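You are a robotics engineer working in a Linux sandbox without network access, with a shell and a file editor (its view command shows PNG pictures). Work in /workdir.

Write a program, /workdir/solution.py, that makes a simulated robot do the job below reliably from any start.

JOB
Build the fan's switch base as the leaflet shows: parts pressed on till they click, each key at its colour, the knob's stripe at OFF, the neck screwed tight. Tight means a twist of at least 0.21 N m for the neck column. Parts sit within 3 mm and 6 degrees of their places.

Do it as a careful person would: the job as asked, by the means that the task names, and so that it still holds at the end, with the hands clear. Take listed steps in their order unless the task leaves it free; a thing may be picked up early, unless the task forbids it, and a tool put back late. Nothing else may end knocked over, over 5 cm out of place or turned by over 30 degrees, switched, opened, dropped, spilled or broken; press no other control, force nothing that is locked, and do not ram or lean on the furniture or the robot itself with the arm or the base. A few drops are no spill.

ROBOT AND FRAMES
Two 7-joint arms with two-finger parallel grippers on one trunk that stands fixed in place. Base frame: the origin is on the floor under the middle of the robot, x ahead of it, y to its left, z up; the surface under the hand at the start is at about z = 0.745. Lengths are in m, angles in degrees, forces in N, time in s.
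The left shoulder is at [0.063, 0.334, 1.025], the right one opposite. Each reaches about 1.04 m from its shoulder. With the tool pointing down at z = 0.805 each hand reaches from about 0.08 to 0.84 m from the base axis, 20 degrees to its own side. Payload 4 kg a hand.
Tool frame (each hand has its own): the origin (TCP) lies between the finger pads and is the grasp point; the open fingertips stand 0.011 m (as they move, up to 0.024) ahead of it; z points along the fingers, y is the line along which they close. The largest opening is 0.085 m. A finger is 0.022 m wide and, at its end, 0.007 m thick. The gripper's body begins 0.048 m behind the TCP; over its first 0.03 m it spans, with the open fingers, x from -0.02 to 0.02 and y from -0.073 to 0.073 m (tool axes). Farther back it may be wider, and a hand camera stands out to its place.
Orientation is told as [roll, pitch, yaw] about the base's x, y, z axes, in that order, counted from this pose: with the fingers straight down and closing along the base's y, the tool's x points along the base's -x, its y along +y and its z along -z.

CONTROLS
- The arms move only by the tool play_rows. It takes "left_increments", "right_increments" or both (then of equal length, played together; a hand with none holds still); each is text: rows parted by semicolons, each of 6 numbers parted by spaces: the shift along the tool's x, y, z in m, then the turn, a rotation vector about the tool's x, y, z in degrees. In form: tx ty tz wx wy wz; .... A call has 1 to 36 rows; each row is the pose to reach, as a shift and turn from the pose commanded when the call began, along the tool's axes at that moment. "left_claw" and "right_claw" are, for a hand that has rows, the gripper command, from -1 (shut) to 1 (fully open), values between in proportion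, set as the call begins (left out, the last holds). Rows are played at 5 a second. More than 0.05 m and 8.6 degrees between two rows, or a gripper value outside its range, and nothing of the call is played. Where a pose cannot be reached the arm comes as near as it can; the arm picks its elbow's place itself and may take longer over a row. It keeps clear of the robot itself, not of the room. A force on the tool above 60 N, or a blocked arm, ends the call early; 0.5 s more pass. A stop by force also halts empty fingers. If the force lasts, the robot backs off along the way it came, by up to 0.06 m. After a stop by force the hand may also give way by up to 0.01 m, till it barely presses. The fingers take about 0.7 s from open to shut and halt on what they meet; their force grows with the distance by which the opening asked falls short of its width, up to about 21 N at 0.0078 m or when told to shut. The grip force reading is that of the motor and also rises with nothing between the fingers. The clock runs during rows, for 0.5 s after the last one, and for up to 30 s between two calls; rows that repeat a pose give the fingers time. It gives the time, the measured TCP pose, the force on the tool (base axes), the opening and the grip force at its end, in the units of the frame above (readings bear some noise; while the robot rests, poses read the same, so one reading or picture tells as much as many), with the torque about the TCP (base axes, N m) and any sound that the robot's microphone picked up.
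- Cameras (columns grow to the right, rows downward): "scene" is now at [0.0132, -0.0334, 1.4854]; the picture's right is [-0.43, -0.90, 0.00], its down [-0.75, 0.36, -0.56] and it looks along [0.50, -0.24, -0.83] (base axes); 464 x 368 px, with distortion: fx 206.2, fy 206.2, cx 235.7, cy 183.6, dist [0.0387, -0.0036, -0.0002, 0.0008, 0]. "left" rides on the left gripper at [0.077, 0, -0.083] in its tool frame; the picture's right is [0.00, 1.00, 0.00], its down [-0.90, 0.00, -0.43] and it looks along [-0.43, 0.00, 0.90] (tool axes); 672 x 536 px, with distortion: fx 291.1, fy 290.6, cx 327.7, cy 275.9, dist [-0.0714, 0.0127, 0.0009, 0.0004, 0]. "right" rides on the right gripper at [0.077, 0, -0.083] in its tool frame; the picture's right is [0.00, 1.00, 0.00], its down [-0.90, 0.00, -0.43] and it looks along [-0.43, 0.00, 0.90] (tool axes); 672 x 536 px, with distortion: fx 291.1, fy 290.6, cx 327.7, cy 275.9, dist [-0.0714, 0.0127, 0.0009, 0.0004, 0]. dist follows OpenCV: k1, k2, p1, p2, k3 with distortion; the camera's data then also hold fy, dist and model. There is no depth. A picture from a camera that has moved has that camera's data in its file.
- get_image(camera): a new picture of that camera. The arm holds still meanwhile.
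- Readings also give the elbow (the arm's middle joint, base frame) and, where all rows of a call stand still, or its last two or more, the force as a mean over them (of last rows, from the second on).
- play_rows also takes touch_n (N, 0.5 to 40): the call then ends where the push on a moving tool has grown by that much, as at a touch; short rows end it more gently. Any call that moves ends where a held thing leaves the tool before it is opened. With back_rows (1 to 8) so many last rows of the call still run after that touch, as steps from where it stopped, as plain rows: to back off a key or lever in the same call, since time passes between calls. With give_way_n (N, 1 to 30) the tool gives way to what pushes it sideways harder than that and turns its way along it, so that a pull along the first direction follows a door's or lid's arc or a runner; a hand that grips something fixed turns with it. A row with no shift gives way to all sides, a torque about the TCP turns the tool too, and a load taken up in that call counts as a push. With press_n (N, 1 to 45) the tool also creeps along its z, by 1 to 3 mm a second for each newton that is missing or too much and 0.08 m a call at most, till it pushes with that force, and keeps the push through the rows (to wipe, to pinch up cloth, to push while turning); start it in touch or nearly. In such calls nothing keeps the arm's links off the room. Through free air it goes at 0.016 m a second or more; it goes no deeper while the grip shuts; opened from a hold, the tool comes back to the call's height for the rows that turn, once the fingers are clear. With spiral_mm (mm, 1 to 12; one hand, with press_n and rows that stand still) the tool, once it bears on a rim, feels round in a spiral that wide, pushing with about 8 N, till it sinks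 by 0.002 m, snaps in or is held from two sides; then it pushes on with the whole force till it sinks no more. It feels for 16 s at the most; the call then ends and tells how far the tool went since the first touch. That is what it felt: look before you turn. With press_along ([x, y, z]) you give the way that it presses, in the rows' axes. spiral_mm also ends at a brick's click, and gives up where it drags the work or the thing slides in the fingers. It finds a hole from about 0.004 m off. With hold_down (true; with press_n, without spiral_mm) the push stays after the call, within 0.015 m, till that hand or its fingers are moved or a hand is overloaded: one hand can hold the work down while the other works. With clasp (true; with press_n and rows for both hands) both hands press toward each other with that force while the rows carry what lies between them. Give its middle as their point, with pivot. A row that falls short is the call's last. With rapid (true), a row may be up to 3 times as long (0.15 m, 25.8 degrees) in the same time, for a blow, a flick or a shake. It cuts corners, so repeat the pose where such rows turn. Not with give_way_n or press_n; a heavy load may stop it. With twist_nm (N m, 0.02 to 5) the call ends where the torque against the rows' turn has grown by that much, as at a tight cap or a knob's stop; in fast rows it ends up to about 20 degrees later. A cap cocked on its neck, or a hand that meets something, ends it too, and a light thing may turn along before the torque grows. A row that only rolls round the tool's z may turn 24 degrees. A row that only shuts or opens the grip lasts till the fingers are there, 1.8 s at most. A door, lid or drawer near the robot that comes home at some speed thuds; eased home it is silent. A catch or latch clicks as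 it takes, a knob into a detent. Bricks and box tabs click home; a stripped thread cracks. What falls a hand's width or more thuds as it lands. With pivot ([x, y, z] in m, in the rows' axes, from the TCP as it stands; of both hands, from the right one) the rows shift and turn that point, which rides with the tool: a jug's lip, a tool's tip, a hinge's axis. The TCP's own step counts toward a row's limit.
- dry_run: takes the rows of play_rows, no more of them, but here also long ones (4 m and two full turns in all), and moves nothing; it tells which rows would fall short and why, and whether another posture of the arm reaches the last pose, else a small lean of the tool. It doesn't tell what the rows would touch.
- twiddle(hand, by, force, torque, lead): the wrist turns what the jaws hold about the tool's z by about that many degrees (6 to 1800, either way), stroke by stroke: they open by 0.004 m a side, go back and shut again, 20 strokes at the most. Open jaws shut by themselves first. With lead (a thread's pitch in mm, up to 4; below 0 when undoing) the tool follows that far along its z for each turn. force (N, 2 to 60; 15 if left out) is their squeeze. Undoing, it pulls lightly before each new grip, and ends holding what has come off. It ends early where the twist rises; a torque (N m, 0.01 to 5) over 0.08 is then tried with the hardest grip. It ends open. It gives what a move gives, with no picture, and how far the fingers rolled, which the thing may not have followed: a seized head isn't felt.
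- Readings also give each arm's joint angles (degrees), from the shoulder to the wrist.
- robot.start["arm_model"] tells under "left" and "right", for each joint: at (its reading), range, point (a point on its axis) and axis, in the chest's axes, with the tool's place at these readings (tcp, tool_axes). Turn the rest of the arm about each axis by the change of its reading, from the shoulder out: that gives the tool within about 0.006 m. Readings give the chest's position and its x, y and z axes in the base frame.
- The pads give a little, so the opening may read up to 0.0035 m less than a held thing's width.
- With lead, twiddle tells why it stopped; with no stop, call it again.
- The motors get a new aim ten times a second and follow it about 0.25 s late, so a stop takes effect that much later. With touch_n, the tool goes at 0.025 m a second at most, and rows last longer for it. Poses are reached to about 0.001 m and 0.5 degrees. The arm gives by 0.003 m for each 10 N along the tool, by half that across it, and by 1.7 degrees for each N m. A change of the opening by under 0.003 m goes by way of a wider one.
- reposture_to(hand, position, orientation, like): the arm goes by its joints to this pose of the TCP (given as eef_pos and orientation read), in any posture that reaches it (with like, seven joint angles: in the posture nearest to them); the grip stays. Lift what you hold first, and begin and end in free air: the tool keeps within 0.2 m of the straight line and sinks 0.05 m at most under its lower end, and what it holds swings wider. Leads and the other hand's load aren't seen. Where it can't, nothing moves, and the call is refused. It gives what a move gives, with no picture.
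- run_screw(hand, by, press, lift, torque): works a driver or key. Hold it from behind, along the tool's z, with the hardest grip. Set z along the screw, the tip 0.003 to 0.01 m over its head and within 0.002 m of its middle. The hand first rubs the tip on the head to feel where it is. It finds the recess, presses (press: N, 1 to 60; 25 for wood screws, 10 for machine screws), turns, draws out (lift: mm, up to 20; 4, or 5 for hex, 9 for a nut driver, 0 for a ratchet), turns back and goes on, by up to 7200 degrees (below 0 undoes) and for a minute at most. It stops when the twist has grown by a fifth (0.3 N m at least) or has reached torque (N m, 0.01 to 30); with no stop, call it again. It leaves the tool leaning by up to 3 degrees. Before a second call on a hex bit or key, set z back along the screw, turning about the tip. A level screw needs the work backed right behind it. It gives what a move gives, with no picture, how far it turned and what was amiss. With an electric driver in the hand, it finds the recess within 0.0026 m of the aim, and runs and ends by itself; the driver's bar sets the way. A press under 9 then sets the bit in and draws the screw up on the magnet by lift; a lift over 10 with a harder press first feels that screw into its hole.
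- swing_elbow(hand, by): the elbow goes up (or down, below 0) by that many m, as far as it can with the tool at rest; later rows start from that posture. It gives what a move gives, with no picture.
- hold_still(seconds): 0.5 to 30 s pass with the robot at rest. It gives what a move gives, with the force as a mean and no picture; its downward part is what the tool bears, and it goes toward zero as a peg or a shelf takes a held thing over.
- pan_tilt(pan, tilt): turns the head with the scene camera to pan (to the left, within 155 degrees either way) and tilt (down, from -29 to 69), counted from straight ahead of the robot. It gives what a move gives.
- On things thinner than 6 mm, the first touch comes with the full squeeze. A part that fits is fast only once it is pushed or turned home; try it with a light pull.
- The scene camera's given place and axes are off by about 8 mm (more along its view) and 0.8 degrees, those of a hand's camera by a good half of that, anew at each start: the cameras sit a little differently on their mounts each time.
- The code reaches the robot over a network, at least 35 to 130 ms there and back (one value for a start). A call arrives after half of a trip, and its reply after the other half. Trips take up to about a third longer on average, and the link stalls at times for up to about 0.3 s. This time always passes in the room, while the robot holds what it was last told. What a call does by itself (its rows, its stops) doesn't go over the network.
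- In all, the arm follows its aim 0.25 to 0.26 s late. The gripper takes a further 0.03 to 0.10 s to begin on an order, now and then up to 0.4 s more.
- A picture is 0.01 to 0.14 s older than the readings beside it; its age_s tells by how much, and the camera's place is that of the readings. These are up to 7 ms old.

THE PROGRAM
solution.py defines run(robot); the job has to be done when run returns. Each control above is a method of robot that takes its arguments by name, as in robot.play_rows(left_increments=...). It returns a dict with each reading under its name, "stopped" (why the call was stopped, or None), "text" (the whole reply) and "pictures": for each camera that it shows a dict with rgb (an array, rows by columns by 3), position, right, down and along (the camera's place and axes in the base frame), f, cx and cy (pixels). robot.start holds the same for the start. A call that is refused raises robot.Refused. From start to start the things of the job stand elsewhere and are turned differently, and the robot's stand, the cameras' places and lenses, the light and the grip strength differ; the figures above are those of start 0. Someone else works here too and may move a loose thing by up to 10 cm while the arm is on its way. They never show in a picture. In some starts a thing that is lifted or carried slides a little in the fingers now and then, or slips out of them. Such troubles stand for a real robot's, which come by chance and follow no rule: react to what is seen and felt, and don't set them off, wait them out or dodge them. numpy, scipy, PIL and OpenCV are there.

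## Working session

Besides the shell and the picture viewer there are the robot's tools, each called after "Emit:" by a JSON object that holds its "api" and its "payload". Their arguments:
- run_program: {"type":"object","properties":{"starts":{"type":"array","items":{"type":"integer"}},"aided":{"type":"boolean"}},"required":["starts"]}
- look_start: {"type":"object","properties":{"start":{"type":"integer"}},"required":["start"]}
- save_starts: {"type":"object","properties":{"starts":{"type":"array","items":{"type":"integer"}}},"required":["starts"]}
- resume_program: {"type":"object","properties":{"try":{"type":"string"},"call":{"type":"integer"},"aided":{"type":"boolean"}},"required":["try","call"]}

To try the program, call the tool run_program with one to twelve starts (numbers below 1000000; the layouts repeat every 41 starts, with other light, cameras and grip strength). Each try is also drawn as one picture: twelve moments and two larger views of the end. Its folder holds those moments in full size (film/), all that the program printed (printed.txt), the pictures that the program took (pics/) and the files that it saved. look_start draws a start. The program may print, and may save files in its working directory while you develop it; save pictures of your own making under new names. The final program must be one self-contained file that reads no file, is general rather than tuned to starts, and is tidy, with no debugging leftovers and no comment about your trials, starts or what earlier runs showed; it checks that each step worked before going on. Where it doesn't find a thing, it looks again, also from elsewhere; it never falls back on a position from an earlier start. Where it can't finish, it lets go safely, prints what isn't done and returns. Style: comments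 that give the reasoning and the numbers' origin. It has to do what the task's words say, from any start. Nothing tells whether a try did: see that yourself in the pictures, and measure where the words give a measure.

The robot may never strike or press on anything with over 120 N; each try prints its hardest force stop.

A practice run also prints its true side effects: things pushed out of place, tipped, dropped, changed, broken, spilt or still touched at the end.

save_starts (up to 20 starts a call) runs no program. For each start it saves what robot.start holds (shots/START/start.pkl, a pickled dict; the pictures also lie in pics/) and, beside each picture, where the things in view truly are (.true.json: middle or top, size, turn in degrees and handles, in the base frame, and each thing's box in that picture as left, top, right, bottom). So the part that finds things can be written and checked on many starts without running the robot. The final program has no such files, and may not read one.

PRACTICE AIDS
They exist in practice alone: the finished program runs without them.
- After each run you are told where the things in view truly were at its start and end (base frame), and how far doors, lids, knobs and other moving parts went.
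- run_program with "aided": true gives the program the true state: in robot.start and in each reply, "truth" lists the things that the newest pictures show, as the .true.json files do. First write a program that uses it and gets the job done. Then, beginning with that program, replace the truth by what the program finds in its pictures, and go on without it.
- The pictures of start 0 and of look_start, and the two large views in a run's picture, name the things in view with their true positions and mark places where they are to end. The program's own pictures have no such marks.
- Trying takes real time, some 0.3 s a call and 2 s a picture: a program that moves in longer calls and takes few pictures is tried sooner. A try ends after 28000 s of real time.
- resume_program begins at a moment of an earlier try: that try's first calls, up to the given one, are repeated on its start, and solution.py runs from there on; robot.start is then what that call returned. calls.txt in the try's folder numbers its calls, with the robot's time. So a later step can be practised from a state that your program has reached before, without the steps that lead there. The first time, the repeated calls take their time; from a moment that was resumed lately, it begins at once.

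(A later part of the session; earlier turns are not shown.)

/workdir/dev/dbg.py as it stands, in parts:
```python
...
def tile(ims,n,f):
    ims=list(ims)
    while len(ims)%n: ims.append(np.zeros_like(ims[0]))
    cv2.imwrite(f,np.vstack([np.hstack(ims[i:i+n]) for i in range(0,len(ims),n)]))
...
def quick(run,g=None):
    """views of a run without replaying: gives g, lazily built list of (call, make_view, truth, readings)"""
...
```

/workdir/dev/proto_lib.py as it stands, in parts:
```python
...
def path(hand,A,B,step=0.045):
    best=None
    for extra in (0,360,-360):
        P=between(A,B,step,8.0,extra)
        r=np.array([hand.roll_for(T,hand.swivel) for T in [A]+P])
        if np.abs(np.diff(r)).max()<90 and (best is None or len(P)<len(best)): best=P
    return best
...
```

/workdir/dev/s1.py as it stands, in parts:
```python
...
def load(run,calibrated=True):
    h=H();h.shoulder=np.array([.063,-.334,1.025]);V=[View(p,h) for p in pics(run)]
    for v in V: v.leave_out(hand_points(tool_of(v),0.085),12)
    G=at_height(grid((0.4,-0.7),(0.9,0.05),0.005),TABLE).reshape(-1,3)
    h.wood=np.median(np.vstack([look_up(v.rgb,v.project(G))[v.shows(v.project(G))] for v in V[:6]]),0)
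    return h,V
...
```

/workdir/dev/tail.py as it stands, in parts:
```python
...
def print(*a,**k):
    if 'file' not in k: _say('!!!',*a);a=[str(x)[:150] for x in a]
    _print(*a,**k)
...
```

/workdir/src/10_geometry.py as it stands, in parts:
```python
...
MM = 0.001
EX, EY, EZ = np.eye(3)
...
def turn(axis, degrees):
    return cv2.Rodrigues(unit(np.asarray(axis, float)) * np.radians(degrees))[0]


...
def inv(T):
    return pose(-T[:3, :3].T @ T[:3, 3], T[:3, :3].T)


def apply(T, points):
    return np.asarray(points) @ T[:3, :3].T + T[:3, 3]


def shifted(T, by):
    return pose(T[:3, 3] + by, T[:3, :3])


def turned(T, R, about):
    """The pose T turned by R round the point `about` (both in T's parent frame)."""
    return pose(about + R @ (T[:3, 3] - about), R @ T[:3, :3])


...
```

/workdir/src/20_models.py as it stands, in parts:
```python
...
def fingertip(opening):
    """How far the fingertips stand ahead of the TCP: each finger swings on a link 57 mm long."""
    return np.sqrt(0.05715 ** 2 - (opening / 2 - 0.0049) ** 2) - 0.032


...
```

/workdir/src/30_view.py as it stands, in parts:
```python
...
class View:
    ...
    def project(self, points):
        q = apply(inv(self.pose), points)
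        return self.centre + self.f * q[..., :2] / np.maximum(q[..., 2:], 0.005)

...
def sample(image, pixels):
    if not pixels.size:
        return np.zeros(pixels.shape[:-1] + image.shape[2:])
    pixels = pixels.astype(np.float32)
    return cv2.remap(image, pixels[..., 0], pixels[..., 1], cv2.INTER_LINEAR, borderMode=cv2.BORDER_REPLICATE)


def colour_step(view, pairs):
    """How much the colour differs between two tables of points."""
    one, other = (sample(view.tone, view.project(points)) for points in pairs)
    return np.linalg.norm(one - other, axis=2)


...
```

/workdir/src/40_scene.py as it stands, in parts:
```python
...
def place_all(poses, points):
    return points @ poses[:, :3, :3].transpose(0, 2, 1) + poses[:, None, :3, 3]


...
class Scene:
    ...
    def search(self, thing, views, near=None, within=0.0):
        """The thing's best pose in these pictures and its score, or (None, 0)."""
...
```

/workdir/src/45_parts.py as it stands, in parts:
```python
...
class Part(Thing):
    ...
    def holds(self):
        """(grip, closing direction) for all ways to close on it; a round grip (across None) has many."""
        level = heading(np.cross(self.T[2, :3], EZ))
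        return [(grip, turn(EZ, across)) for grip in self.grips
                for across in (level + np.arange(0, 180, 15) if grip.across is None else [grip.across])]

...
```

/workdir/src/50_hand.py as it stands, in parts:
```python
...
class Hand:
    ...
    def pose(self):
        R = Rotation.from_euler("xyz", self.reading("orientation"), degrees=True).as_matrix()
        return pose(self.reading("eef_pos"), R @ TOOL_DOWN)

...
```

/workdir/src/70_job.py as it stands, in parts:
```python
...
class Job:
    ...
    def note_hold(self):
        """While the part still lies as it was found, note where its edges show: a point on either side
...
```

```bash
cd /workdir; for r in 041_start147 041_start149; do echo == $r; grep "===\|heard\|!!!\| -- click\| -- press" runs/$r/steps.txt | sed -e 's/q6,7=[^ ]* sw=[^ ]* rk=[^ ]*//' -e 's/stopped in row[^{]*//' | cut -c1-170; done; for r in runs/03[79]_* runs/04[01]_*; do echo $(basename $r) $(grep -o "heard': '[^']*'" $r/steps.txt | cut -d"'" -f3 | tr '\n' '|'); done | cut -c1-200
```

```text
== 041_start147
 23    37 === weight
 40    92 === capacitor
 54   116   play_ x4 {'press_n': 8, 'spiral_mm': 3} p=[ 611.1 -281.7  798.7] F=[ 1.3 -0.2 -1. ] w=13.0  {'heard': 'snap'}
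 56   118 === switch block
 69   143   play_ x9 {'touch_n': 2.5} p=[ 571.  -280.5  797.6] F=[-0.1 -0.1 -1.3] w=19.9  TOUCH row 8  {'heard': 'snap'}
 71   146 === timer
 98   198   play_ x4 {'press_n': 8, 'spiral_mm': 3} p=[ 633.  -332.3  797.2] F=[0.8 0.5 0. ] w=40.2  {'heard': 'snap'}
100   201 === panel
109   214 !!! panel: it slipped out of the fingers
134   278 === neck
166   447 === red key
229   540 === blue key
244   563  -- click_together
249   577   play_ x14 {'touch_n': np.float64(19.3)} p=[ 569.3 -279.2  824.8] F=[-1.6  0.7  4.4] w=80.4  TOUCH row 13 {'heard': 'snap, snap, pop'}
250   578 === white key
275   619   play_ x21 {'touch_n': 3.5} p=[ 568.3 -265.6  826.2] F=[-0.1  0.7  1.4] w=28.3  TOUCH row 18 {'heard': 'snap'}
276   621   play_ x10 {'touch_n': np.float64(10.6)} p=[ 568.3 -265.3  825.1] F=[ 0.  -0.2  0.7] w=28.3  TOUCH row 7  {'heard': 'snap'}
278   623 === yellow key
292   649   play_ x10 {'touch_n': np.float64(10.8)} p=[ 568.2 -294.6  824.8] F=[1.7 0.1 0.3] w=28.1  TOUCH row 8  {'heard': 'snap'}
294   652 === knob
312   690   play_ x17 {'touch_n': 3.5} p=[ 633.2 -334.5  823.6] F=[-0.7  0.9  0.5] w=31.5  TOUCH row 13 {'heard': 'snap'}
315   692 === lens
329   721   play_ x4 {'press_n': 8, 'spiral_mm': 3} p=[ 633.7 -227.8  821.1] F=[ 0.8 -0.3  0.1] w=16.1  {'heard': 'snap'}
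332   728 !!! The switch base is built.
== 041_start149
 21    35 === weight
 39   104 === capacitor
 62   140 !!! capacitor: it slipped out of the fingers
 87   192   play_ x4 {'press_n': 8, 'spiral_mm': 3} p=[ 610.3 -283.4  797.4] F=[ 0.  -0.3 -1.1] w=12.8  {'heard': 'snap'}
 89   194 === switch block
103   220   play_ x4 {'press_n': 8, 'spiral_mm': 3} p=[ 570.5 -282.6  802.3] F=[-0.4 -0.1  0.5] w=20.0  {'heard': 'snap'}
105   222 === timer
119   252   play_ x4 {'press_n': 8, 'spiral_mm': 3} p=[ 632.2 -333.3  796.9] F=[ 0.3 -0.7  1. ] w=40.2  {'heard': 'snap'}
121   255 === panel
140   288 === neck
160   443 === red key
192   493 === blue key
210   521  -- click_together
215   533   play_ x14 {'touch_n': np.float64(19.3)} p=[ 568.6 -281.   825.2] F=[-1.4  0.8  0.9] w=79.9  TOUCH row 13 {'heard': 'snap, snap'}
216   535 === white key
247   593   play_ x10 {'touch_n': np.float64(11.8)} p=[ 568.  -268.2  824.1] F=[ 0.2 -1.3  0.2] w=28.2  TOUCH row 9  {'heard': 'snap'}
249   596 === yellow key
281   651   play_ x10 {'touch_n': np.float64(11.1)} p=[ 567.8 -296.1  825.2] F=[-0.2 -2.2  0.2] w=28.2  TOUCH row 7  {'heard': 'snap'}
282   652   play_ x1 {'claw': -0.007058823529411784} p=[ 566.6 -294.4  825. ] F=[-0.1 -0.4  0.1] w=42.0   {'heard': 'pop'}
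284   656   play_ x7  p=[ 567.9 -296.3  843.1] F=[ 0.1  0.5 -0.8] w=27.8   {'heard': 'pop'}
288   669   play_ x21 {'touch_n': 3.5} p=[ 568.9 -295.7  832.7] F=[-0.2 -0.3  1.6] w=27.8  TOUCH row 11 {'heard': 'snap'}
290   674   play_ x10 {'touch_n': np.float64(11.5)} p=[ 568.  -295.3  825.6] F=[-3.1 -0.3  0.7] w=27.8  TOUCH row 8  {'heard': 'snap'}
292   676 === knob
304   699   play_ x24 {'touch_n': 3.5} p=[ 631.9 -337.6  825.2] F=[-0.5  0.4 -1.1] w=31.7  TOUCH row 19 {'heard': 'snap'}
307   701 === lens
341   760 !!! lens: it slipped out of the fingers
370   838   play_ x9 {'touch_n': 2.5} p=[ 634.2 -230.1  818.8] F=[-0.8 -0.1 -1.5] w=16.0  TOUCH row 8  {'heard': 'snap'}
373   844 !!! The switch base is built.
037_start100 snap|snap|snap|snap, snap|snap|snap|snap|snap|
037_start104 snap|snap|snap|snap, snap|snap|snap|snap|snap|
037_start113 snap|snap|snap|snap|snap|snap|snap|snap|snap|
037_start122 snap|snap|snap|snap|snap|snap|snap|snap|snap|
037_start83 snap|snap|
037_start88 snap|snap|snap|snap, snap|snap|snap|snap|snap|
039_start105 snap|snap|snap|snap, snap|snap|snap|snap|snap|
039_start107 snap|snap|snap|snap, snap|snap|snap|snap|snap|
039_start109 snap|snap|snap|snap|snap|snap|snap|snap|snap|
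039_start114 snap|snap|snap|snap, snap|snap|
039_start115 snap|snap|snap|snap, snap|snap|snap|snap|snap|
039_start118 snap|snap|snap|snap, snap|snap|snap|snap|snap|
039_start120 snap|snap|snap|pop|snap|snap, snap|snap|snap|snap|snap|
039_start124 snap|snap|snap|snap, snap|snap|snap|snap|snap|
039_start89 snap|snap|snap|snap|snap|snap|snap|snap|snap|
039_start90 snap|snap|snap|snap, snap|snap|snap|snap|snap|
039_start94 snap|snap|snap|snap, snap|snap|snap|snap|snap|
039_start97 snap|snap|snap|snap, snap|snap|snap|snap|snap|
040_start123 snap|snap|snap|snap|snap|snap|snap, pop|pop|snap|snap|snap|snap|
040_start125 snap|snap|snap|snap, snap|snap|snap|snap|snap|
040_start126 snap|snap|snap|snap, snap|snap|snap|snap|snap|
040_start127 snap|snap|snap|snap, snap|snap|snap|snap|snap|
040_start128 snap|snap|snap|snap|snap|snap|snap|snap|snap|
040_start132 snap|snap|snap|snap, snap|snap|snap|snap|snap|
040_start133 snap|snap|snap|snap, snap|snap|snap|snap|snap|
040_start134 snap|snap|snap|snap, snap|snap|snap|snap|snap|
040_start136 snap|snap|snap|snap, snap, pop|snap|snap|snap|snap|snap|
040_start137 snap|snap|snap|snap, snap, pop|snap|snap|snap|snap|snap|
040_start139 snap|snap|snap|snap, snap|snap|snap|snap|snap|
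040_start155 snap|snap|snap|snap, snap|snap|snap|snap|snap|
041_start140 snap|snap|snap|snap, snap|snap|snap|snap|snap|
041_start142 snap|snap|snap|snap, snap|snap|snap|snap|snap|
041_start143 snap|snap|snap|snap, snap|snap|snap|snap|snap|
041_start144 snap|snap|snap|snap, snap|snap|snap|snap|snap|
041_start147 snap|snap|snap|snap, snap, pop|snap|snap|snap|snap|snap|
041_start149 snap|snap|snap|snap, snap|snap|snap|pop|pop|snap|snap|snap|snap|
041_start151 snap|snap|snap|snap, snap|snap|snap|snap|snap|
041_start152 snap|snap|snap|snap, snap|snap|snap|snap|snap|
041_start153 snap|snap|snap|snap, snap|snap|snap|snap|snap|
041_start157 snap|snap|snap|snap|snap|snap|snap|snap|snap|
041_start158 snap|snap|snap|snap, snap|snap|snap|snap|snap|
041_start160 snap|snap|snap|snap, snap|snap|snap|snap|snap|
```

```bash
cd /workdir; for r in runs/039_* runs/04[01]_*; do awk -v r=$(basename $r) '/===/{p=$4} /hold ok=False/{print r, p, $0}' $r/steps.txt | sed 's/ at \[.*//' | cut -c1-140; done; echo; for r in runs/039_* runs/04[01]_*; do awk -v r=$(basename $r) '/===/{if(n>2)print r,p,n; p=$4; n=0} /-- take/{n++} END{if(n>2)print r,p,n}' $r/steps.txt; done | tr '\n' ';'
```

```text
039_start114 red 179   466    hold ok=False n=36 moved [-5.8  0.   1.7] [ 0. 10.  0.]
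039_start118 panel 159   307    hold ok=False n=352 moved [-0.9  0.   5. ] [ 0. -4.  0.]
039_start94 white 200   469    hold ok=False n=42 moved [-3.   0.   0.1] [0. 7. 0.]
039_start94 white 216   491    hold ok=False n=43 moved [-4.   0.   0.6] [0. 7. 0.]
039_start94 white 232   514    hold ok=False n=39 moved [-2.1  0.   0. ] [0. 4. 0.]
039_start94 white 248   537    hold ok=False n=35 moved [-2.1  0.   0. ] [0. 4. 0.]
040_start123 yellow 275   650    hold ok=False n=45 moved [-2.   0.   0.6] [0. 7. 0.]
040_start123 yellow 299   691    hold ok=False n=44 moved [-2.  0.  0.] [0. 0. 0.]
040_start125 red 177   481    hold ok=False n=40 moved [-4.   0.   0.6] [0. 7. 0.]
040_start128 capacitor  73   144    hold ok=False n=68 moved [-0.1  0.   4.6] [0. 7. 0.]
040_start128 red 201   490    hold ok=False n=30 moved [-3.6  0.   4. ] [0. 2. 0.]
040_start132 red 188   469    hold ok=False n=36 moved [-2.9  0.   0.2] [ 0. 10.  0.]
040_start132 red 204   492    hold ok=False n=32 moved [0. 0. 3.] [0. 0. 0.]
040_start132 red 220   515    hold ok=False n=40 moved [-1.1  0.   0.5] [0. 4. 0.]
040_start132 white 273   601    hold ok=False n=45 moved [0. 0. 2.] [0. 0. 0.]
040_start136 capacitor  63   126    hold ok=False n=50 moved [-3.4  0.   6.1] [ 0. 15.  0.]
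040_start136 blue 203   521    hold ok=False n=41 moved [-2.  0.  2.] [0. 0. 0.]
040_start136 white 241   584    hold ok=False n=40 moved [-2.9  0.   1.2] [ 0. 10.  0.]
040_start139 white 260   615    hold ok=False n=30 moved [-3.1  0.   2. ] [0. 4. 0.]
040_start139 white 276   641    hold ok=False n=43 moved [-1.9  0.   2.5] [ 0. -4.  0.]
040_start155 red 179   463    hold ok=False n=33 moved [-2.4  0.   2.5] [ 0. -2.  0.]
040_start155 red 195   486    hold ok=False n=27 moved [-2.  0.  2.] [0. 0. 0.]
040_start155 blue 226   534    hold ok=False n=38 moved [-3.   0.   1.1] [0. 7. 0.]
040_start155 white 263   593    hold ok=False n=40 moved [-3.   0.   1.1] [0. 7. 0.]
040_start155 white 279   617    hold ok=False n=42 moved [-3.   0.   0.1] [0. 7. 0.]
040_start155 white 295   640    hold ok=False n=40 moved [-3.   0.   0.1] [0. 7. 0.]
040_start155 white 311   663    hold ok=False n=45 moved [-4.   0.   0.6] [0. 7. 0.]
040_start155 white 327   686    hold ok=False n=42 moved [-4.   0.   0.1] [0. 7. 0.]
040_start155 white 343   709    hold ok=False n=40 moved [-4.   0.   1.1] [0. 7. 0.]
041_start140 yellow 237   586    hold ok=False n=44 moved [-2.   0.   0.1] [0. 7. 0.]
041_start142 red 176   439    hold ok=False n=28 moved [-3.   0.   3.5] [0. 0. 0.]
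041_start142 white 242   544    hold ok=False n=43 moved [-4.8  0.   1.2] [ 0. 10.  0.]
041_start147 red 177   465    hold ok=False n=32 moved [-5.   0.   1.1] [0. 7. 0.]
041_start147 red 193   488    hold ok=False n=43 moved [-2.9  0.   2.2] [ 0. 10.  0.]
041_start147 red 209   510    hold ok=False n=40 moved [-3.   0.   0.1] [0. 7. 0.]
041_start149 yellow 260   612    hold ok=False n=42 moved [-2.9  0.   0.7] [ 0. 10.  0.]
041_start152 red 161   437    hold ok=False n=45 moved [-2.9  0.   0.7] [ 0. 10.  0.]
041_start152 blue 192   483    hold ok=False n=33 moved [-4.1  0.   1. ] [0. 4. 0.]
041_start157 white 224   547    hold ok=False n=42 moved [-4.   0.   0.1] [0. 7. 0.]
041_start157 white 241   574    hold ok=False n=32 moved [-2.6  0.   1.5] [0. 2. 0.]
041_start160 red 164   449    hold ok=False n=43 moved [-2.   0.   1.1] [0. 7. 0.]
041_start160 red 181   475    hold ok=False n=30 moved [-2.  0.  1.] [0. 0. 0.]
041_start160 white 236   566    hold ok=False n=31 moved [-2.9  0.   0.2] [ 0. 10.  0.]

039_start107 neck 3;039_start109 panel 3;039_start114 yellow 16;039_start118 timer 3;039_start118 panel 4;039_start89 timer 4;039_start89 neck 3;039_start90 neck 3;039_start90 lens 11;039_start94 white 5;039_start97 neck 3;040_start123 capacitor 3;040_start123 yellow 4;040_start128 capacitor 3;040_start132 red 4;040_start134 weight 3;040_start134 capacitor 3;040_start134 neck 3;040_start134 red 3;040_start137 weight 3;040_start139 capacitor 3;040_start139 white 3;040_start155 red 3;040_start155 white 7;041_start143 weight 3;041_start147 red 4;041_start149 capacitor 3;041_start149 lens 3;041_start153 capacitor 3;041_start157 white 4;041_start160 red 3;
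```

```bash
cd /workdir/dev; cat > hold_get.py <<'E'
# pull every (note_hold, check_hold) pair out of a run's log without replaying the planner
import sys,re,pickle
from dbg import *
def pairs(run):
    g,P=quick(run);out=[];part=None;note=None;pic=0;state=None
    for line in open(f'/workdir/runs/{run}/steps.txt'):
        if m:=re.search(r'=== (.*)',line): part=m[1].strip()
        if m:=re.search(r'picture (\d+)',line):
            pic=int(m[1])
            if state=='shut': note=pic
            state=None
        elif "'claw': -1.0" in line: state='shut'
        elif 'play_' in line: state=None
        if m:=re.search(r'hold ok=(\w+)',line): out.append((part,note,pic,m[1]=='True',line.strip()))
    return g,P,out
if __name__=='__main__':
    ims=[]
    for run,k in [a.split(':') for a in sys.argv[1:]]:
        g,P,out=pairs(run);bad=[o for o in out if not o[3]];o=bad[int(k)];print(o)
        for n in o[1:3]:
            v=P[n-1][1]();c=v.project(g['apply'](v.tool,[0,0,0.018])).astype(int)
            a=cv2.resize(v.rgb[c[1]-60:c[1]+50,c[0]-55:c[0]+55,::-1],None,fx=3,fy=3,interpolation=cv2.INTER_CUBIC)
            for y in range(0,330,30): cv2.line(a,(0,y),(6,y),(0,0,255),1);cv2.line(a,(160,y),(164,y),(0,0,255),1)
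            ims.append(a)
    tile(ims,4,'v.png')
E
python hold_get.py 040_start155:3 040_start155:0 041_start147:1 041_start140:0 040_start136:1 041_start142:0 | cut -c1-150
```

```text
('white key', 71, 72, False, '263   593    hold ok=False n=40 moved [-3.   0.   1.1] [0. 7. 0.] at [ 666.  -266.2  820.7] yaw -90.0 tilt 7')
('red key', 49, 50, False, '179   463    hold ok=False n=33 moved [-2.4  0.   2.5] [ 0. -2.  0.] at [ 666.  -235.5  819.3] yaw 90.4 tilt 2')
('red key', 55, 56, False, '193   488    hold ok=False n=43 moved [-2.9  0.   2.2] [ 0. 10.  0.] at [ 568.6 -237.1  819.5] yaw 89.8 tilt 10')
('yellow key', 64, 65, False, '237   586    hold ok=False n=44 moved [-2.   0.   0.1] [0. 7. 0.] at [ 618.5 -344.2  821.3] yaw 89.7 tilt 7')
('blue key', 56, 57, False, '203   521    hold ok=False n=41 moved [-2.  0.  2.] [0. 0. 0.] at [ 618.4 -321.5  818.9] yaw 90.4 tilt 0')
('red key', 49, 50, False, '176   439    hold ok=False n=28 moved [-3.   0.   3.5] [0. 0. 0.] at [ 617.9 -232.3  817.3] yaw 89.7 tilt 0')
```

View /workdir/dev/v.png

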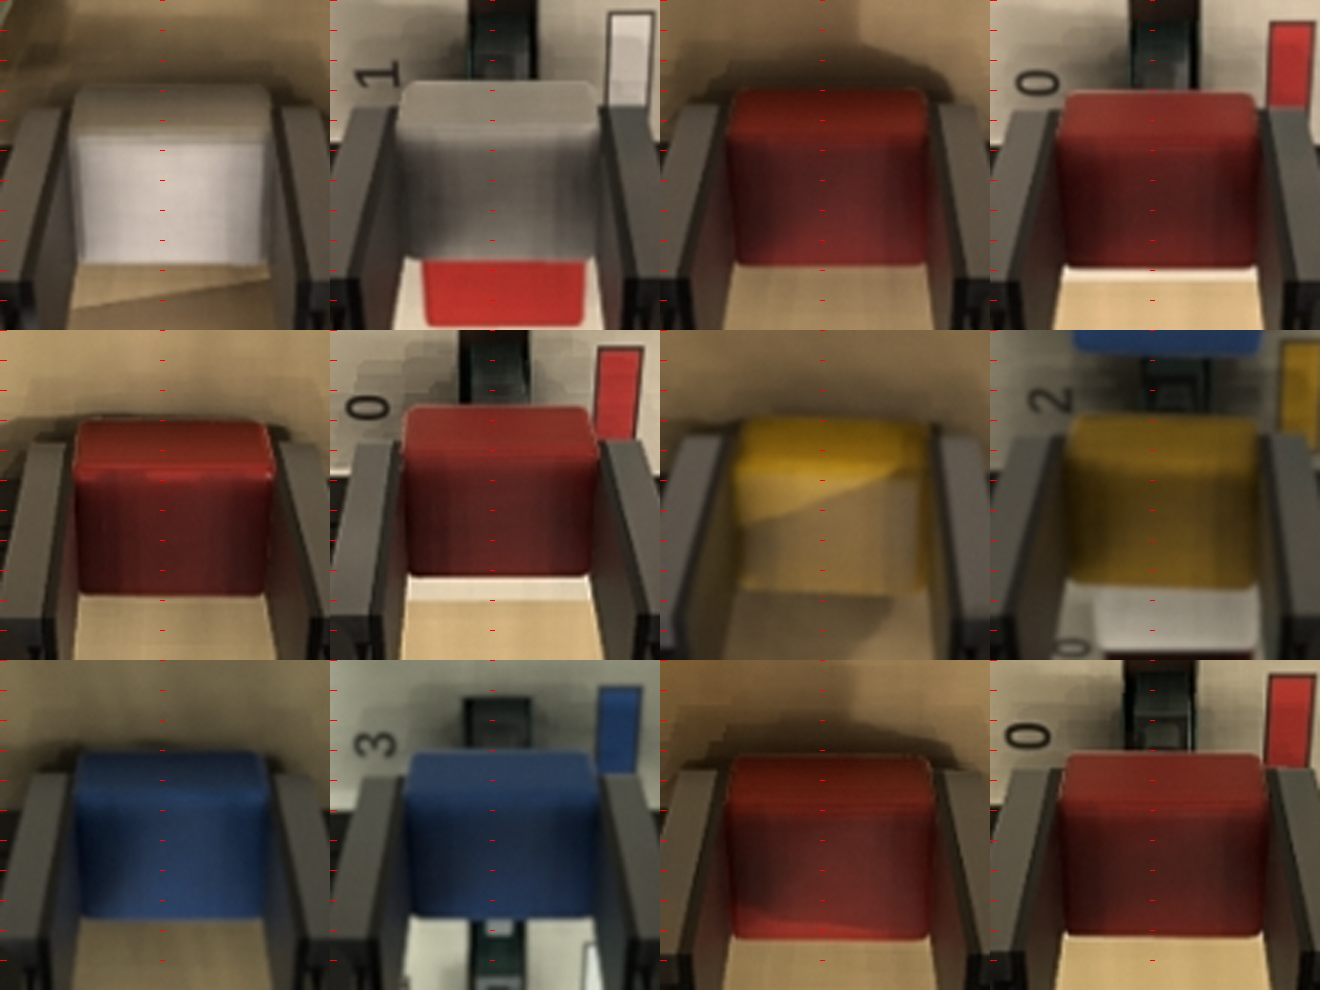

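```bash
cd /workdir/dev; cat > hold_all.py <<'E'
# -> holds.pkl: for each pair the two views (cropped data kept as files), the part and held_at
import sys,re,pickle,glob,os
from hold_get import *
out=[]
for d in sorted(glob.glob('/workdir/runs/03[79]_*')+glob.glob('/workdir/runs/04[0-9]_*')):
    run=os.path.basename(d)
    if not os.path.exists(d+'/steps.txt'): continue
    g,P,L=pairs(run);parts={p.name:p for p in sum(g['make_parts'](),[])};pose,inv,apply=g['pose'],g['inv'],g['apply']
    for part,a,b,ok,line in L:
        m=re.search(r'moved \[(.*?)\] \[(.*?)\] at \[(.*?)\] yaw (\S+)',line);t,r,mid=(np.array(x.split(),float) for x in m.groups()[:3]);yaw=float(m[4])
        moved=pose(t/1000,Rotation.from_rotvec(r,degrees=True).as_matrix())
        R=P[b-1][3];tool=pose(R['right_eef_pos'],Rotation.from_euler('xyz',R['right_orientation'],degrees=True).as_matrix()@g['TOOL_DOWN'])
        sh=parts[part].shape;hm=apply(inv(tool@moved),mid/1000)
        spin=g['heading'](((tool@moved)[:3,:3].T@g['turn']([0,0,1],yaw))[:,0])
        if part not in('panel','knob','neck','lens'): spin=90*round(spin/90)
        HR=g['turn']([0,0,1],spin)@np.diag([1.,-1,-1])
        out.append(dict(run=run,part=part,a=a,b=b,ok=ok,held=pose(hm-HR@sh.middle,HR),t=t,r=r))
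pickle.dump(out,open('holds.pkl','wb'));print(len(out))
E
time python hold_all.py
cat > hold_test.py <<'E'
import sys,pickle,types,itertools
from dbg import *
H=pickle.load(open('holds.pkl','rb'));g=load();cache={}
def setup(h):
    if h['run'] not in cache: cache.clear();cache[h['run']]=quick(h['run'],g)[1]
    P=cache[h['run']];part={p.name:p for p in sum(g['make_parts'](),[])}[h['part']]
    va=P[h['a']-1][1]();hand=va.hand
    job=g['Job'].__new__(g['Job']);job.hand=hand;job.keys=[part] if 'key' in h['part'] else []
    hand.load,hand.held_at=part,h['held'];pic=hand.picture;hand.picture=lambda:va
    job.note_hold();del hand.picture;hand.load=None
    vb=P[h['b']-1][1]();hand.load=part
    return job,va,vb
if __name__=='__main__':
    globals().update({k:g[k] for k in 'MM turned shifted turn EY EZ fingertip colour_step place_all'.split()})
    rows=[]
    for i,h in enumerate(H):
        if h['part']=='knob' or i%2!=int(sys.argv[1]): continue
        job,va,vb=setup(h);hand=job.hand;pairs,before,_=job.landmarks;hand.load=None
        ways = list(itertools.product(range(-3, 4), np.arange(0, 14, 0.5), (0, -2, 2, -4, 4, -7, 7, -10, 10, -15, 15), [0]))
        ways, pad = np.array(ways), (fingertip(hand.width) - 0.008) * EZ
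        slides = np.array([shifted(turned(np.eye(4), turn(EY, tip), pad), [x * MM, 0, z * MM]) for x, z, tip, spin in ways])
        now = colour_step(vb, np.array([place_all(hand.pose @ slides, side) for side in pairs]))
        merit = (np.minimum(now, before) / (before + 3)).sum(1) * (1 - np.abs(ways) @ [0.015, 0.002, 0.008, 0.008])
        still=np.abs(ways).sum(1).argmin();b=merit.argmax();n=len(before);zonly=np.flatnonzero((ways[:,0]==0)&(ways[:,2]==0));bz=zonly[merit[zonly].argmax()]
        rows.append((i,h['run'],h['part'],h['ok'],n,merit[still]/n,merit[b]/n,ways[b,:3],merit[bz]/n,ways[bz,1]))
    pickle.dump(rows,open(f'/tmp/hold{sys.argv[1]}.pkl','wb'))
E
(python hold_test.py 0 & python hold_test.py 1; wait) 2>&1 | tail -5
python - <<'E'
import pickle
R=sorted(pickle.load(open('/tmp/hold0.pkl','rb'))+pickle.load(open('/tmp/hold1.pkl','rb')),key=lambda r:r[5]-r[6])
print(len(R))
for r in R[:75]: print(r[0],r[1][2:],r[2][:6],r[3],r[4],f"still {r[5]:.2f} best {r[6]:.2f} gain {r[6]-r[5]:.2f}",r[7],f"z {r[8]:.2f} {r[9]}")
E
```

```text
540
500
285 0_start132 red ke False 32 still 0.08 best 0.82 gain 0.75 [0. 3. 0.] z 0.82 3.0
375 0_start155 white  False 42 still 0.16 best 0.70 gain 0.54 [-2.  0.  7.] z 0.37 10.0
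223 0_start123 yellow False 39 still 0.25 best 0.77 gain 0.52 [-2.  0.  0.] z 0.49 13.5
329 0_start136 white  False 39 still 0.20 best 0.65 gain 0.45 [ 0.  1. 10.] z 0.59 2.0
479 1_start152 red ke False 46 still 0.26 best 0.70 gain 0.44 [ 0.   0.5 10. ] z 0.65 1.5
289 0_start132 white  False 44 still 0.24 best 0.67 gain 0.44 [0. 2. 0.] z 0.67 2.0
206 9_start97 red ke True 36 still 0.30 best 0.73 gain 0.43 [0.  1.5 2. ] z 0.72 1.5
277 0_start128 lens True 20 still 0.32 best 0.71 gain 0.39 [-2.  1.  0.] z 0.48 8.0
505 1_start157 red ke True 41 still 0.28 best 0.66 gain 0.38 [0.  1.5 0. ] z 0.66 1.5
372 0_start155 white  False 41 still 0.33 best 0.71 gain 0.37 [-1.  0.  7.] z 0.43 11.0
439 1_start147 red ke False 44 still 0.29 best 0.66 gain 0.37 [ 0.  2. 10.] z 0.56 3.0
374 0_start155 white  False 43 still 0.32 best 0.67 gain 0.36 [-2.   0.5  7. ] z 0.44 10.5
284 0_start132 red ke False 33 still 0.31 best 0.66 gain 0.35 [-2.  1.  2.] z 0.52 2.5
286 0_start132 red ke False 39 still 0.30 best 0.64 gain 0.35 [0.  0.5 4. ] z 0.64 1.0
525 1_start160 weight True 141 still 0.24 best 0.59 gain 0.35 [0. 6. 0.] z 0.59 6.0
376 0_start155 white  False 42 still 0.35 best 0.68 gain 0.33 [-2.  1.  7.] z 0.38 10.5
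355 0_start139 white  False 45 still 0.34 best 0.65 gain 0.31 [-3.   2.5 -4. ] z 0.34 13.0
281 0_start132 timer True 192 still 0.26 best 0.57 gain 0.31 [0. 6. 0.] z 0.57 6.0
532 1_start160 red ke False 30 still 0.43 best 0.73 gain 0.31 [-2.   1.5 -2. ] z 0.43 0.0
403 1_start142 white  False 44 still 0.41 best 0.70 gain 0.29 [-2.  1. 10.] z 0.45 11.0
456 1_start149 yellow False 42 still 0.43 best 0.70 gain 0.27 [ 0.   0.5 10. ] z 0.70 2.0
29 7_start113 timer True 196 still 0.34 best 0.61 gain 0.27 [1. 0. 0.] z 0.55 1.5
195 9_start94 white  False 34 still 0.46 best 0.73 gain 0.27 [-1.   0.5  7. ] z 0.46 0.0
535 1_start160 white  False 26 still 0.31 best 0.58 gain 0.27 [ 0.  0. 10.] z 0.50 1.5
127 9_start118 panel False 351 still 0.15 best 0.40 gain 0.25 [-2.  5. -4.] z 0.22 4.5
531 1_start160 red ke False 43 still 0.40 best 0.65 gain 0.25 [0. 1. 7.] z 0.61 1.0
208 9_start97 white  True 43 still 0.39 best 0.63 gain 0.24 [0. 1. 0.] z 0.63 1.0
481 1_start152 blue k False 32 still 0.42 best 0.64 gain 0.22 [-3.  1.  4.] z 0.42 0.0
366 0_start155 red ke False 33 still 0.51 best 0.72 gain 0.21 [-3.   2.5 -2. ] z 0.51 0.0
57 7_start88 panel True 368 still 0.48 best 0.69 gain 0.21 [0. 1. 0.] z 0.69 1.0
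438 1_start147 red ke False 32 still 0.38 best 0.59 gain 0.21 [-3.   0.5 10. ] z 0.38 0.0
271 0_start128 red ke False 28 still 0.43 best 0.63 gain 0.21 [-3.  4.  2.] z 0.59 1.0
193 9_start94 white  False 43 still 0.40 best 0.60 gain 0.20 [-2.   0.5  7. ] z 0.42 11.0
373 0_start155 white  False 40 still 0.53 best 0.73 gain 0.20 [-1.  0.  7.] z 0.53 0.0
16 7_start104 timer True 229 still 0.47 best 0.68 gain 0.20 [-1.   0.5  0. ] z 0.47 0.0
194 9_start94 white  False 39 still 0.58 best 0.78 gain 0.20 [-1.  0.  4.] z 0.58 0.0
508 1_start157 white  False 31 still 0.47 best 0.67 gain 0.20 [-2.   1.5  2. ] z 0.47 0.0
440 1_start147 red ke False 39 still 0.48 best 0.68 gain 0.20 [-1.  0.  7.] z 0.48 0.0
401 1_start142 red ke True 42 still 0.37 best 0.57 gain 0.19 [0.  0.5 2. ] z 0.56 0.5
107 9_start114 red ke False 37 still 0.48 best 0.67 gain 0.19 [-2.   0.5 10. ] z 0.48 0.0
211 9_start97 lens True 25 still 0.58 best 0.76 gain 0.18 [0. 1. 0.] z 0.76 1.0
187 9_start94 timer True 225 still 0.54 best 0.71 gain 0.17 [-1.  0.  0.] z 0.54 0.0
269 0_start128 panel True 321 still 0.13 best 0.30 gain 0.17 [1. 3. 4.] z 0.20 4.5
371 0_start155 white  False 39 still 0.43 best 0.60 gain 0.17 [-1.  1.  7.] z 0.56 1.0
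221 0_start123 yellow False 45 still 0.46 best 0.63 gain 0.17 [0.  0.5 7. ] z 0.58 1.5
482 1_start152 blue k True 30 still 0.44 best 0.60 gain 0.16 [-3.   2.5  0. ] z 0.44 0.0
167 9_start89 blue k True 27 still 0.51 best 0.66 gain 0.16 [-3.   2.5  0. ] z 0.51 0.0
393 1_start140 lens True 19 still 0.53 best 0.69 gain 0.16 [0. 2. 0.] z 0.69 2.0
503 1_start157 panel True 277 still 0.23 best 0.39 gain 0.16 [1. 0. 4.] z 0.26 1.0
367 0_start155 red ke False 28 still 0.63 best 0.79 gain 0.15 [-2.   2.5  0. ] z 0.63 0.0
354 0_start139 white  False 30 still 0.39 best 0.54 gain 0.15 [-2.  2.  4.] z 0.39 0.0
192 9_start94 white  False 42 still 0.52 best 0.66 gain 0.15 [-1.  0.  7.] z 0.52 0.5
319 0_start136 capaci False 51 still 0.28 best 0.43 gain 0.14 [ 0.   7.5 15. ] z 0.38 10.5
128 9_start118 panel True 351 still 0.49 best 0.64 gain 0.14 [0.  0.5 0. ] z 0.64 0.5
312 0_start134 red ke True 34 still 0.50 best 0.65 gain 0.14 [-2.   1.5  2. ] z 0.50 0.0
529 1_start160 panel True 312 still 0.66 best 0.80 gain 0.14 [0.  0.5 0. ] z 0.80 0.5
175 9_start90 timer True 197 still 0.48 best 0.62 gain 0.14 [0. 1. 0.] z 0.62 1.0
233 0_start125 red ke False 38 still 0.50 best 0.64 gain 0.14 [-1.  0. 10.] z 0.50 0.0
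400 1_start142 red ke False 28 still 0.55 best 0.69 gain 0.14 [-3.   3.5  0. ] z 0.55 0.0
509 1_start157 white  True 39 still 0.51 best 0.65 gain 0.13 [-2.  0.  7.] z 0.51 0.0
163 9_start89 timer True 195 still 0.43 best 0.56 gain 0.13 [1. 1. 0.] z 0.55 2.5
94 9_start109 neck True 92 still 0.55 best 0.68 gain 0.13 [0. 4. 0.] z 0.68 4.0
313 0_start134 blue k True 33 still 0.59 best 0.72 gain 0.13 [0.  0.5 0. ] z 0.72 0.5
19 7_start104 red ke False 39 still 0.57 best 0.70 gain 0.13 [-1.  0.  7.] z 0.57 0.0
109 9_start114 blue k True 30 still 0.63 best 0.76 gain 0.12 [0. 0. 4.] z 0.63 0.0
533 1_start160 red ke True 31 still 0.61 best 0.73 gain 0.12 [-2.  2.  0.] z 0.61 0.0
327 0_start136 blue k False 41 still 0.45 best 0.58 gain 0.12 [-1.   0.5  0. ] z 0.45 0.0
124 9_start118 capaci True 55 still 0.30 best 0.42 gain 0.12 [-3.   3.5  0. ] z 0.30 0.0
487 1_start153 weight True 140 still 0.54 best 0.66 gain 0.12 [1. 0. 0.] z 0.63 1.5
30 7_start113 panel True 376 still 0.69 best 0.81 gain 0.12 [0.  0.5 0. ] z 0.81 0.5
435 1_start147 timer True 220 still 0.56 best 0.68 gain 0.12 [1. 0. 2.] z 0.67 0.5
397 1_start142 timer True 227 still 0.48 best 0.60 gain 0.12 [0.  0.5 0. ] z 0.60 0.5
8 7_start100 white  False 28 still 0.50 best 0.62 gain 0.12 [ 0.  0. 10.] z 0.53 0.5
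480 1_start152 red ke True 36 still 0.63 best 0.75 gain 0.12 [-1.   0.5  7. ] z 0.65 0.5
139 9_start120 timer True 207 still 0.50 best 0.61 gain 0.12 [1. 0. 0.] z 0.60 1.0
real	0m11.602s
user	0m11.352s
sys	0m0.185s
```

```bash
cd /workdir/dev; cat > hold_t2.py <<'E'
from hold_test import *
globals().update({k:g[k] for k in 'MM turned shifted turn EY EZ fingertip colour_step place_all sample apply match_edges'.split()})
rows=[]
for i,h in enumerate(H):
    if 'key' not in h['part'] or i%2!=int(sys.argv[1]): continue
    job,va,vb=setup(h);hand=job.hand;part=hand.load;hand.load=None;res=[]
    C=apply(h['held'],part.shape.corners);x0,x1,z0,z1=C[:,0].min(),C[:,0].max(),C[:,2].min(),C[:,2].max()
    for v in (va,vb):
        o=[]
        for x,z in ((x1,z1),(x0+0.0007,z0+0.0003)):
            p=v.project(apply(v.tool,np.array([(x,y,z) for y in np.linspace(-.008,.008,17)])))
            s=np.arange(-9,4.1,0.25);L=p[:,None]+s[:,None]*[0,1]
            d=np.linalg.norm(sample(v.tone,L+[0,.6])-sample(v.tone,L-[0,.6]),axis=2);m=np.sqrt(d).mean(0);o+=[s[m.argmax()]]
        res.append(o)
    res=np.array(res);rows.append((i,h['run'],h['part'],h['ok'],res[0],res[1]-res[0],h['t'],h['r'][1]))
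pickle.dump(rows,open(f'/tmp/hold{sys.argv[1]}.pkl','wb'))
E
(python hold_t2.py 0 & python hold_t2.py 1; wait) 2>&1 | tail -5
python - <<'E'
import pickle,numpy as np
R=sorted(pickle.load(open('/tmp/hold0.pkl','rb'))+pickle.load(open('/tmp/hold1.pkl','rb')),key=lambda r:r[5][1])
D=np.array([r[5] for r in R]);print(len(R),np.percentile(D,[5,25,50,75,95],axis=0).T)
for r in R:
    if not r[3] or abs(r[5]).max()>1.3: print(r[0],r[1][2:],r[2][:6],r[3],r[4],r[5],r[6],r[7])
E
```

```text
207 [[-8.925 -1.75  -1.     0.     3.   ]
 [-2.5   -0.75   0.     0.75   1.75 ]]
439 1_start147 red ke False [0.25 1.5 ] [-2.25 -5.75] [-2.9  0.   2.2] 10.0
285 0_start132 red ke False [ 1.75 -0.5 ] [-4.25 -4.5 ] [0. 0. 3.] 0.0
206 9_start97 red ke True [2.   0.25] [-3.5 -3.5] [-0.6  0.   1.5] 2.0
289 0_start132 white  False [1.25 0.5 ] [-2.5 -3.5] [0. 0. 2.] 0.0
329 0_start136 white  False [ 0.   -0.25] [-3.5 -3.5] [-2.9  0.   1.2] 10.0
479 1_start152 red ke False [2.75 1.  ] [-3.25 -3.5 ] [-2.9  0.   0.7] 10.0
284 0_start132 red ke False [3.5 2. ] [-2.5  -3.25] [-2.9  0.   0.2] 10.0
505 1_start157 red ke True [ 1.25 -1.  ] [-3.25 -3.25] [0.  0.  1.5] 0.0
535 1_start160 white  False [4. 3.] [-2.5  -3.25] [-2.9  0.   0.2] 10.0
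286 0_start132 red ke False [2.25 0.5 ] [-2.75 -2.75] [-1.1  0.   0.5] 4.0
456 1_start149 yellow False [ 2.75 -0.25] [-3.75 -2.5 ] [-2.9  0.   0.7] 10.0
531 1_start160 red ke False [ 2.25 -0.5 ] [-2.5 -2.5] [-2.   0.   1.1] 7.0
426 1_start144 red ke True [2.5  1.75] [-2.25 -2.25] [0. 0. 0.] 0.0
83 9_start107 red ke True [2.   1.25] [-1.5  -2.25] [0. 0. 0.] 0.0
390 1_start140 yellow False [ 2.25 -0.25] [-2. -2.] [-2.   0.   0.1] 7.0
261 0_start127 yellow True [3.   2.25] [-1.75 -2.  ] [0. 0. 0.] 0.0
8 7_start100 white  False [3.25 4.  ] [-2.25 -1.75] [-2.9  0.   0.2] 10.0
414 1_start143 red ke True [ 0.25 -0.5 ] [-6.75 -1.75] [0. 0. 0.] 0.0
444 1_start147 yellow True [2.5  1.75] [-1.   -1.75] [0. 0. 0.] 0.0
109 9_start114 blue k True [1.25 0.75] [-9.5  -1.75] [0. 0. 0.] 0.0
155 9_start124 blue k True [2.5 2. ] [-2.   -1.75] [0. 0. 0.] 0.0
221 0_start123 yellow False [2.25 0.5 ] [-2.5  -1.75] [-2.   0.   0.6] 7.0
237 0_start125 yellow True [2.5 1. ] [-1.   -1.75] [0. 0. 0.] 0.0
369 0_start155 blue k False [1.75 1.  ] [-9.5  -1.75] [-3.   0.   1.1] 7.0
44 7_start122 red ke True [ 0.75 -1.  ] [-2.25 -1.5 ] [0. 0. 0.] 0.0
96 9_start109 blue k True [1.5 1. ] [-0.75 -1.5 ] [0. 0. 0.] 0.0
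271 0_start128 red ke False [-1.    1.25] [-5.5 -1.5] [-3.6  0.   4. ] 2.0
401 1_start142 red ke True [3.   1.25] [-2.25 -1.5 ] [-0.6  0.   0.5] 2.0
326 0_start136 red ke True [2.75 1.75] [-1.5  -1.25] [0. 0. 0.] 0.0
400 1_start142 red ke False [3.  2.5] [-1.   -1.25] [-3.   0.   3.5] 0.0
442 1_start147 blue k True [2.  0.5] [-2.25 -1.25] [0. 0. 0.] 0.0
84 9_start107 blue k True [ 2.   -0.25] [-2.75 -1.  ] [0. 0. 0.] 0.0
33 7_start113 blue k True [3.  1.5] [-2. -1.] [0. 0. 0.] 0.0
143 9_start120 blue k True [2.  0.5] [-9.75 -1.  ] [0. 0. 0.] 0.0
315 0_start134 yellow True [4. 1.] [-3. -1.] [0. 0. 0.] 0.0
20 7_start104 red ke True [2. 0.] [-1.75 -0.75] [0. 0. 0.] 0.0
32 7_start113 red ke True [2.5  0.25] [-2.5  -0.75] [0. 0. 0.] 0.0
60 7_start88 blue k True [ 2.   -0.25] [-8.75 -0.75] [0. 0. 0.] 0.0
288 0_start132 blue k True [2. 0.] [-9.5  -0.75] [0. 0. 0.] 0.0
312 0_start134 red ke True [3.25 1.25] [-1.75 -0.75] [0. 0. 0.] 0.0
484 1_start152 yellow True [2.5 0. ] [-1.75 -0.75] [0. 0. 0.] 0.0
107 9_start114 red ke False [3.5 1. ] [-2.5  -0.75] [-5.8  0.   1.7] 10.0
145 9_start120 yellow True [3.   0.75] [-1.5  -0.75] [0. 0. 0.] 0.0
287 0_start132 red ke True [3.25 0.5 ] [-2.25 -0.75] [0. 0. 0.] 0.0
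313 0_start134 blue k True [2.5  1.25] [-11.5   -0.75] [0.  0.  0.5] 0.0
341 0_start137 blue k True [3.  0.5] [-12.    -0.75] [0. 0. 0.] 0.0
367 0_start155 red ke False [0.  0.5] [ 1.5  -0.75] [-2.  0.  2.] 0.0
371 0_start155 white  False [2. 1.] [-1.5  -0.75] [-3.   0.   1.1] 7.0
142 9_start120 red ke True [-5.5  1.5] [ 7.75 -0.5 ] [0. 0. 0.] 0.0
192 9_start94 white  False [1.5 1. ] [-0.25 -0.5 ] [-3.   0.   0.1] 7.0
59 7_start88 red ke True [ 1.75 -0.25] [-1.75 -0.5 ] [0. 0. 0.] 0.0
291 0_start132 yellow True [ 2.75 -0.25] [-1.5 -0.5] [0. 0. 0.] 0.0
405 1_start142 yellow True [2.5 0.5] [-1.75 -0.5 ] [0. 0. 0.] 0.0
493 1_start153 red ke True [2. 0.] [-1.5 -0.5] [0. 0. 0.] 0.0
62 7_start88 yellow True [3. 0.] [-2.   -0.25] [0. 0. 0.] 0.0
72 9_start105 blue k True [ 1.75 -0.25] [-1.5  -0.25] [0. 0. 0.] 0.0
208 9_start97 white  True [1.25 0.25] [-1.75 -0.25] [0. 0. 1.] 0.0
328 0_start136 blue k True [2.5 0.5] [-2.25 -0.25] [0. 0. 0.] 0.0
340 0_start137 red ke True [ 2.75 -0.25] [-1.75 -0.25] [0. 0. 0.] 0.0
354 0_start139 white  False [2. 1.] [-0.25 -0.25] [-3.1  0.   2. ] 4.0
219 0_start123 blue k True [ 1.5 -0.5] [-1.5  -0.25] [0. 0. 0.] 0.0
259 0_start127 blue k True [3. 1.] [-1.5  -0.25] [0. 0. 0.] 0.0
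403 1_start142 white  False [2.25 1.75] [-0.5  -0.25] [-4.8  0.   1.2] 10.0
427 1_start144 blue k True [ 2.   -1.25] [-10.75  -0.25] [0. 0. 0.] 0.0
6 7_start100 red ke True [ 2.   -0.75] [-9.5  0. ] [0. 0. 0.] 0.0
168 9_start89 white  True [-1.5  1.5] [3.5 0. ] [0. 0. 0.] 0.0
258 0_start127 red ke True [3.25 0.25] [-2.  0.] [0. 0. 0.] 0.0
402 1_start142 blue k True [2. 0.] [-8.75  0.  ] [0. 0. 0.] 0.0
428 1_start144 white  True [4.   2.25] [-1.75  0.  ] [0. 0. 0.] 0.0
440 1_start147 red ke False [2.   0.25] [-1.25  0.  ] [-3.   0.   0.1] 7.0
19 7_start104 red ke False [1.75 1.5 ] [1.25 0.  ] [-3.   0.   0.1] 7.0
71 9_start105 red ke True [-7.25  0.75] [9.5 0. ] [0. 0. 0.] 0.0
233 0_start125 red ke False [ 2.5  -0.25] [-1.25  0.  ] [-4.   0.   0.6] 7.0
327 0_start136 blue k False [3.25 0.75] [-1.75  0.  ] [-2.  0.  2.] 0.0
194 9_start94 white  False [-1.25 -0.25] [1.5  0.25] [-2.1  0.   0. ] 4.0
370 0_start155 blue k True [ 2.   -0.75] [-9.    0.25] [0. 0. 0.] 0.0
532 1_start160 red ke False [3.5  0.75] [-1.5   0.25] [-2.  0.  1.] 0.0
133 9_start118 yellow True [ 1. -2.] [-1.5   0.25] [0. 0. 0.] 0.0
167 9_start89 blue k True [-3.25  1.  ] [5.   0.25] [0. 0. 0.] 0.0
191 9_start94 blue k True [3.  0.5] [-1.5   0.25] [0. 0. 0.] 0.0
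235 0_start125 blue k True [ 2.25 -0.5 ] [-2.    0.25] [0. 0. 0.] 0.0
507 1_start157 white  False [3.25 2.75] [-0.25  0.25] [-4.   0.   0.1] 7.0
378 0_start155 yellow True [3. 0.] [-1.75  0.5 ] [0. 0. 0.] 0.0
482 1_start152 blue k True [-2.25  1.25] [4.25 0.5 ] [0. 0. 0.] 0.0
496 1_start153 yellow True [ 2.   -1.25] [-1.5  0.5] [0. 0. 0.] 0.0
195 9_start94 white  False [-1.  0.] [1.5 0.5] [-2.1  0.   0. ] 4.0
207 9_start97 blue k True [ 1.75 -0.75] [-10.75   0.5 ] [0. 0. 0.] 0.0
373 0_start155 white  False [-1.75 -0.25] [1.5 0.5] [-3.   0.   0.1] 7.0
260 0_start127 white  True [-1.   0.5] [2.5  0.75] [0. 0. 0.] 0.0
366 0_start155 red ke False [3.25 1.  ] [-0.75  0.75] [-2.4  0.   2.5] -2.0
404 1_start142 white  True [-0.75 -0.5 ] [1.5  0.75] [0. 0. 0.] 0.0
438 1_start147 red ke False [4.   3.25] [0.   0.75] [-5.   0.   1.1] 7.0
181 9_start90 yellow True [ 2.25 -0.25] [-1.5   0.75] [0. 0. 0.] 0.0
457 1_start149 yellow True [ 1.5 -2. ] [-2.    0.75] [0. 0. 0.] 0.0
537 1_start160 yellow True [ 2.25 -1.5 ] [-1.5   0.75] [0. 0. 0.] 0.0
222 0_start123 yellow True [-1.  -3.5] [-1.5  1. ] [0. 0. 0.] 0.0
372 0_start155 white  False [-0.5   0.25] [2. 1.] [-3.   0.   0.1] 7.0
388 1_start140 blue k True [-2.75  0.  ] [-3.75  1.  ] [0. 0. 0.] 0.0
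130 9_start118 red ke True [ 1.75 -2.  ] [-10.     1.25] [0. 0. 0.] 0.0
376 0_start155 white  False [-0.25  0.  ] [1.75 1.25] [-4.   0.   1.1] 7.0
508 1_start157 white  False [ 1.5  -0.25] [0.5  1.25] [-2.6  0.   1.5] 2.0
86 9_start107 yellow True [ 2.25 -0.75] [-0.25  1.5 ] [0. 0. 0.] 0.0
374 0_start155 white  False [-0.5   0.75] [2.5 1.5] [-4.   0.   0.6] 7.0
193 9_start94 white  False [-1.25 -0.5 ] [2.25 1.5 ] [-4.   0.   0.6] 7.0
467 1_start151 red ke True [ 2.75 -0.75] [-0.25  1.5 ] [0. 0. 0.] 0.0
290 0_start132 white  True [-1.25 -0.25] [3.   1.75] [0. 0. 0.] 0.0
209 9_start97 yellow True [ 1.5  -0.75] [-1.    1.75] [0. 0. 0.] 0.0
273 0_start128 blue k True [ 2.25 -0.25] [-0.25  1.75] [0. 0. 0.] 0.0
481 1_start152 blue k False [4.   1.75] [0.   1.75] [-4.1  0.   1. ] 4.0
519 1_start158 red ke True [2.5  0.25] [0.5  1.75] [0. 0. 0.] 0.0
352 0_start139 red ke True [1.25 0.5 ] [-1.  2.] [0. 0. 0.] 0.0
453 1_start149 red ke True [ 2.25 -0.75] [-0.5  2. ] [0. 0. 0.] 0.0
356 0_start139 white  True [-2.5  -0.75] [4.5  2.25] [0. 0. 0.] 0.0
355 0_start139 white  False [-1.25  0.75] [4.25 2.25] [-1.9  0.   2.5] -4.0
375 0_start155 white  False [-0.75  0.25] [3.   2.25] [-4.   0.   0.1] 7.0
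377 0_start155 white  True [-2.25 -0.75] [4.   2.25] [0. 0. 0.] 0.0
330 0_start136 white  True [2.5 0.5] [0.  2.5] [0. 0. 0.] 0.0
249 0_start126 yellow True [ 2.  -1.5] [-0.25  2.75] [0. 0. 0.] 0.0
509 1_start157 white  True [-2.   -0.25] [5.   3.25] [0. 0. 0.] 0.0
223 0_start123 yellow False [-1.  -3.5] [3. 5.] [-2.  0.  0.] 0.0
```

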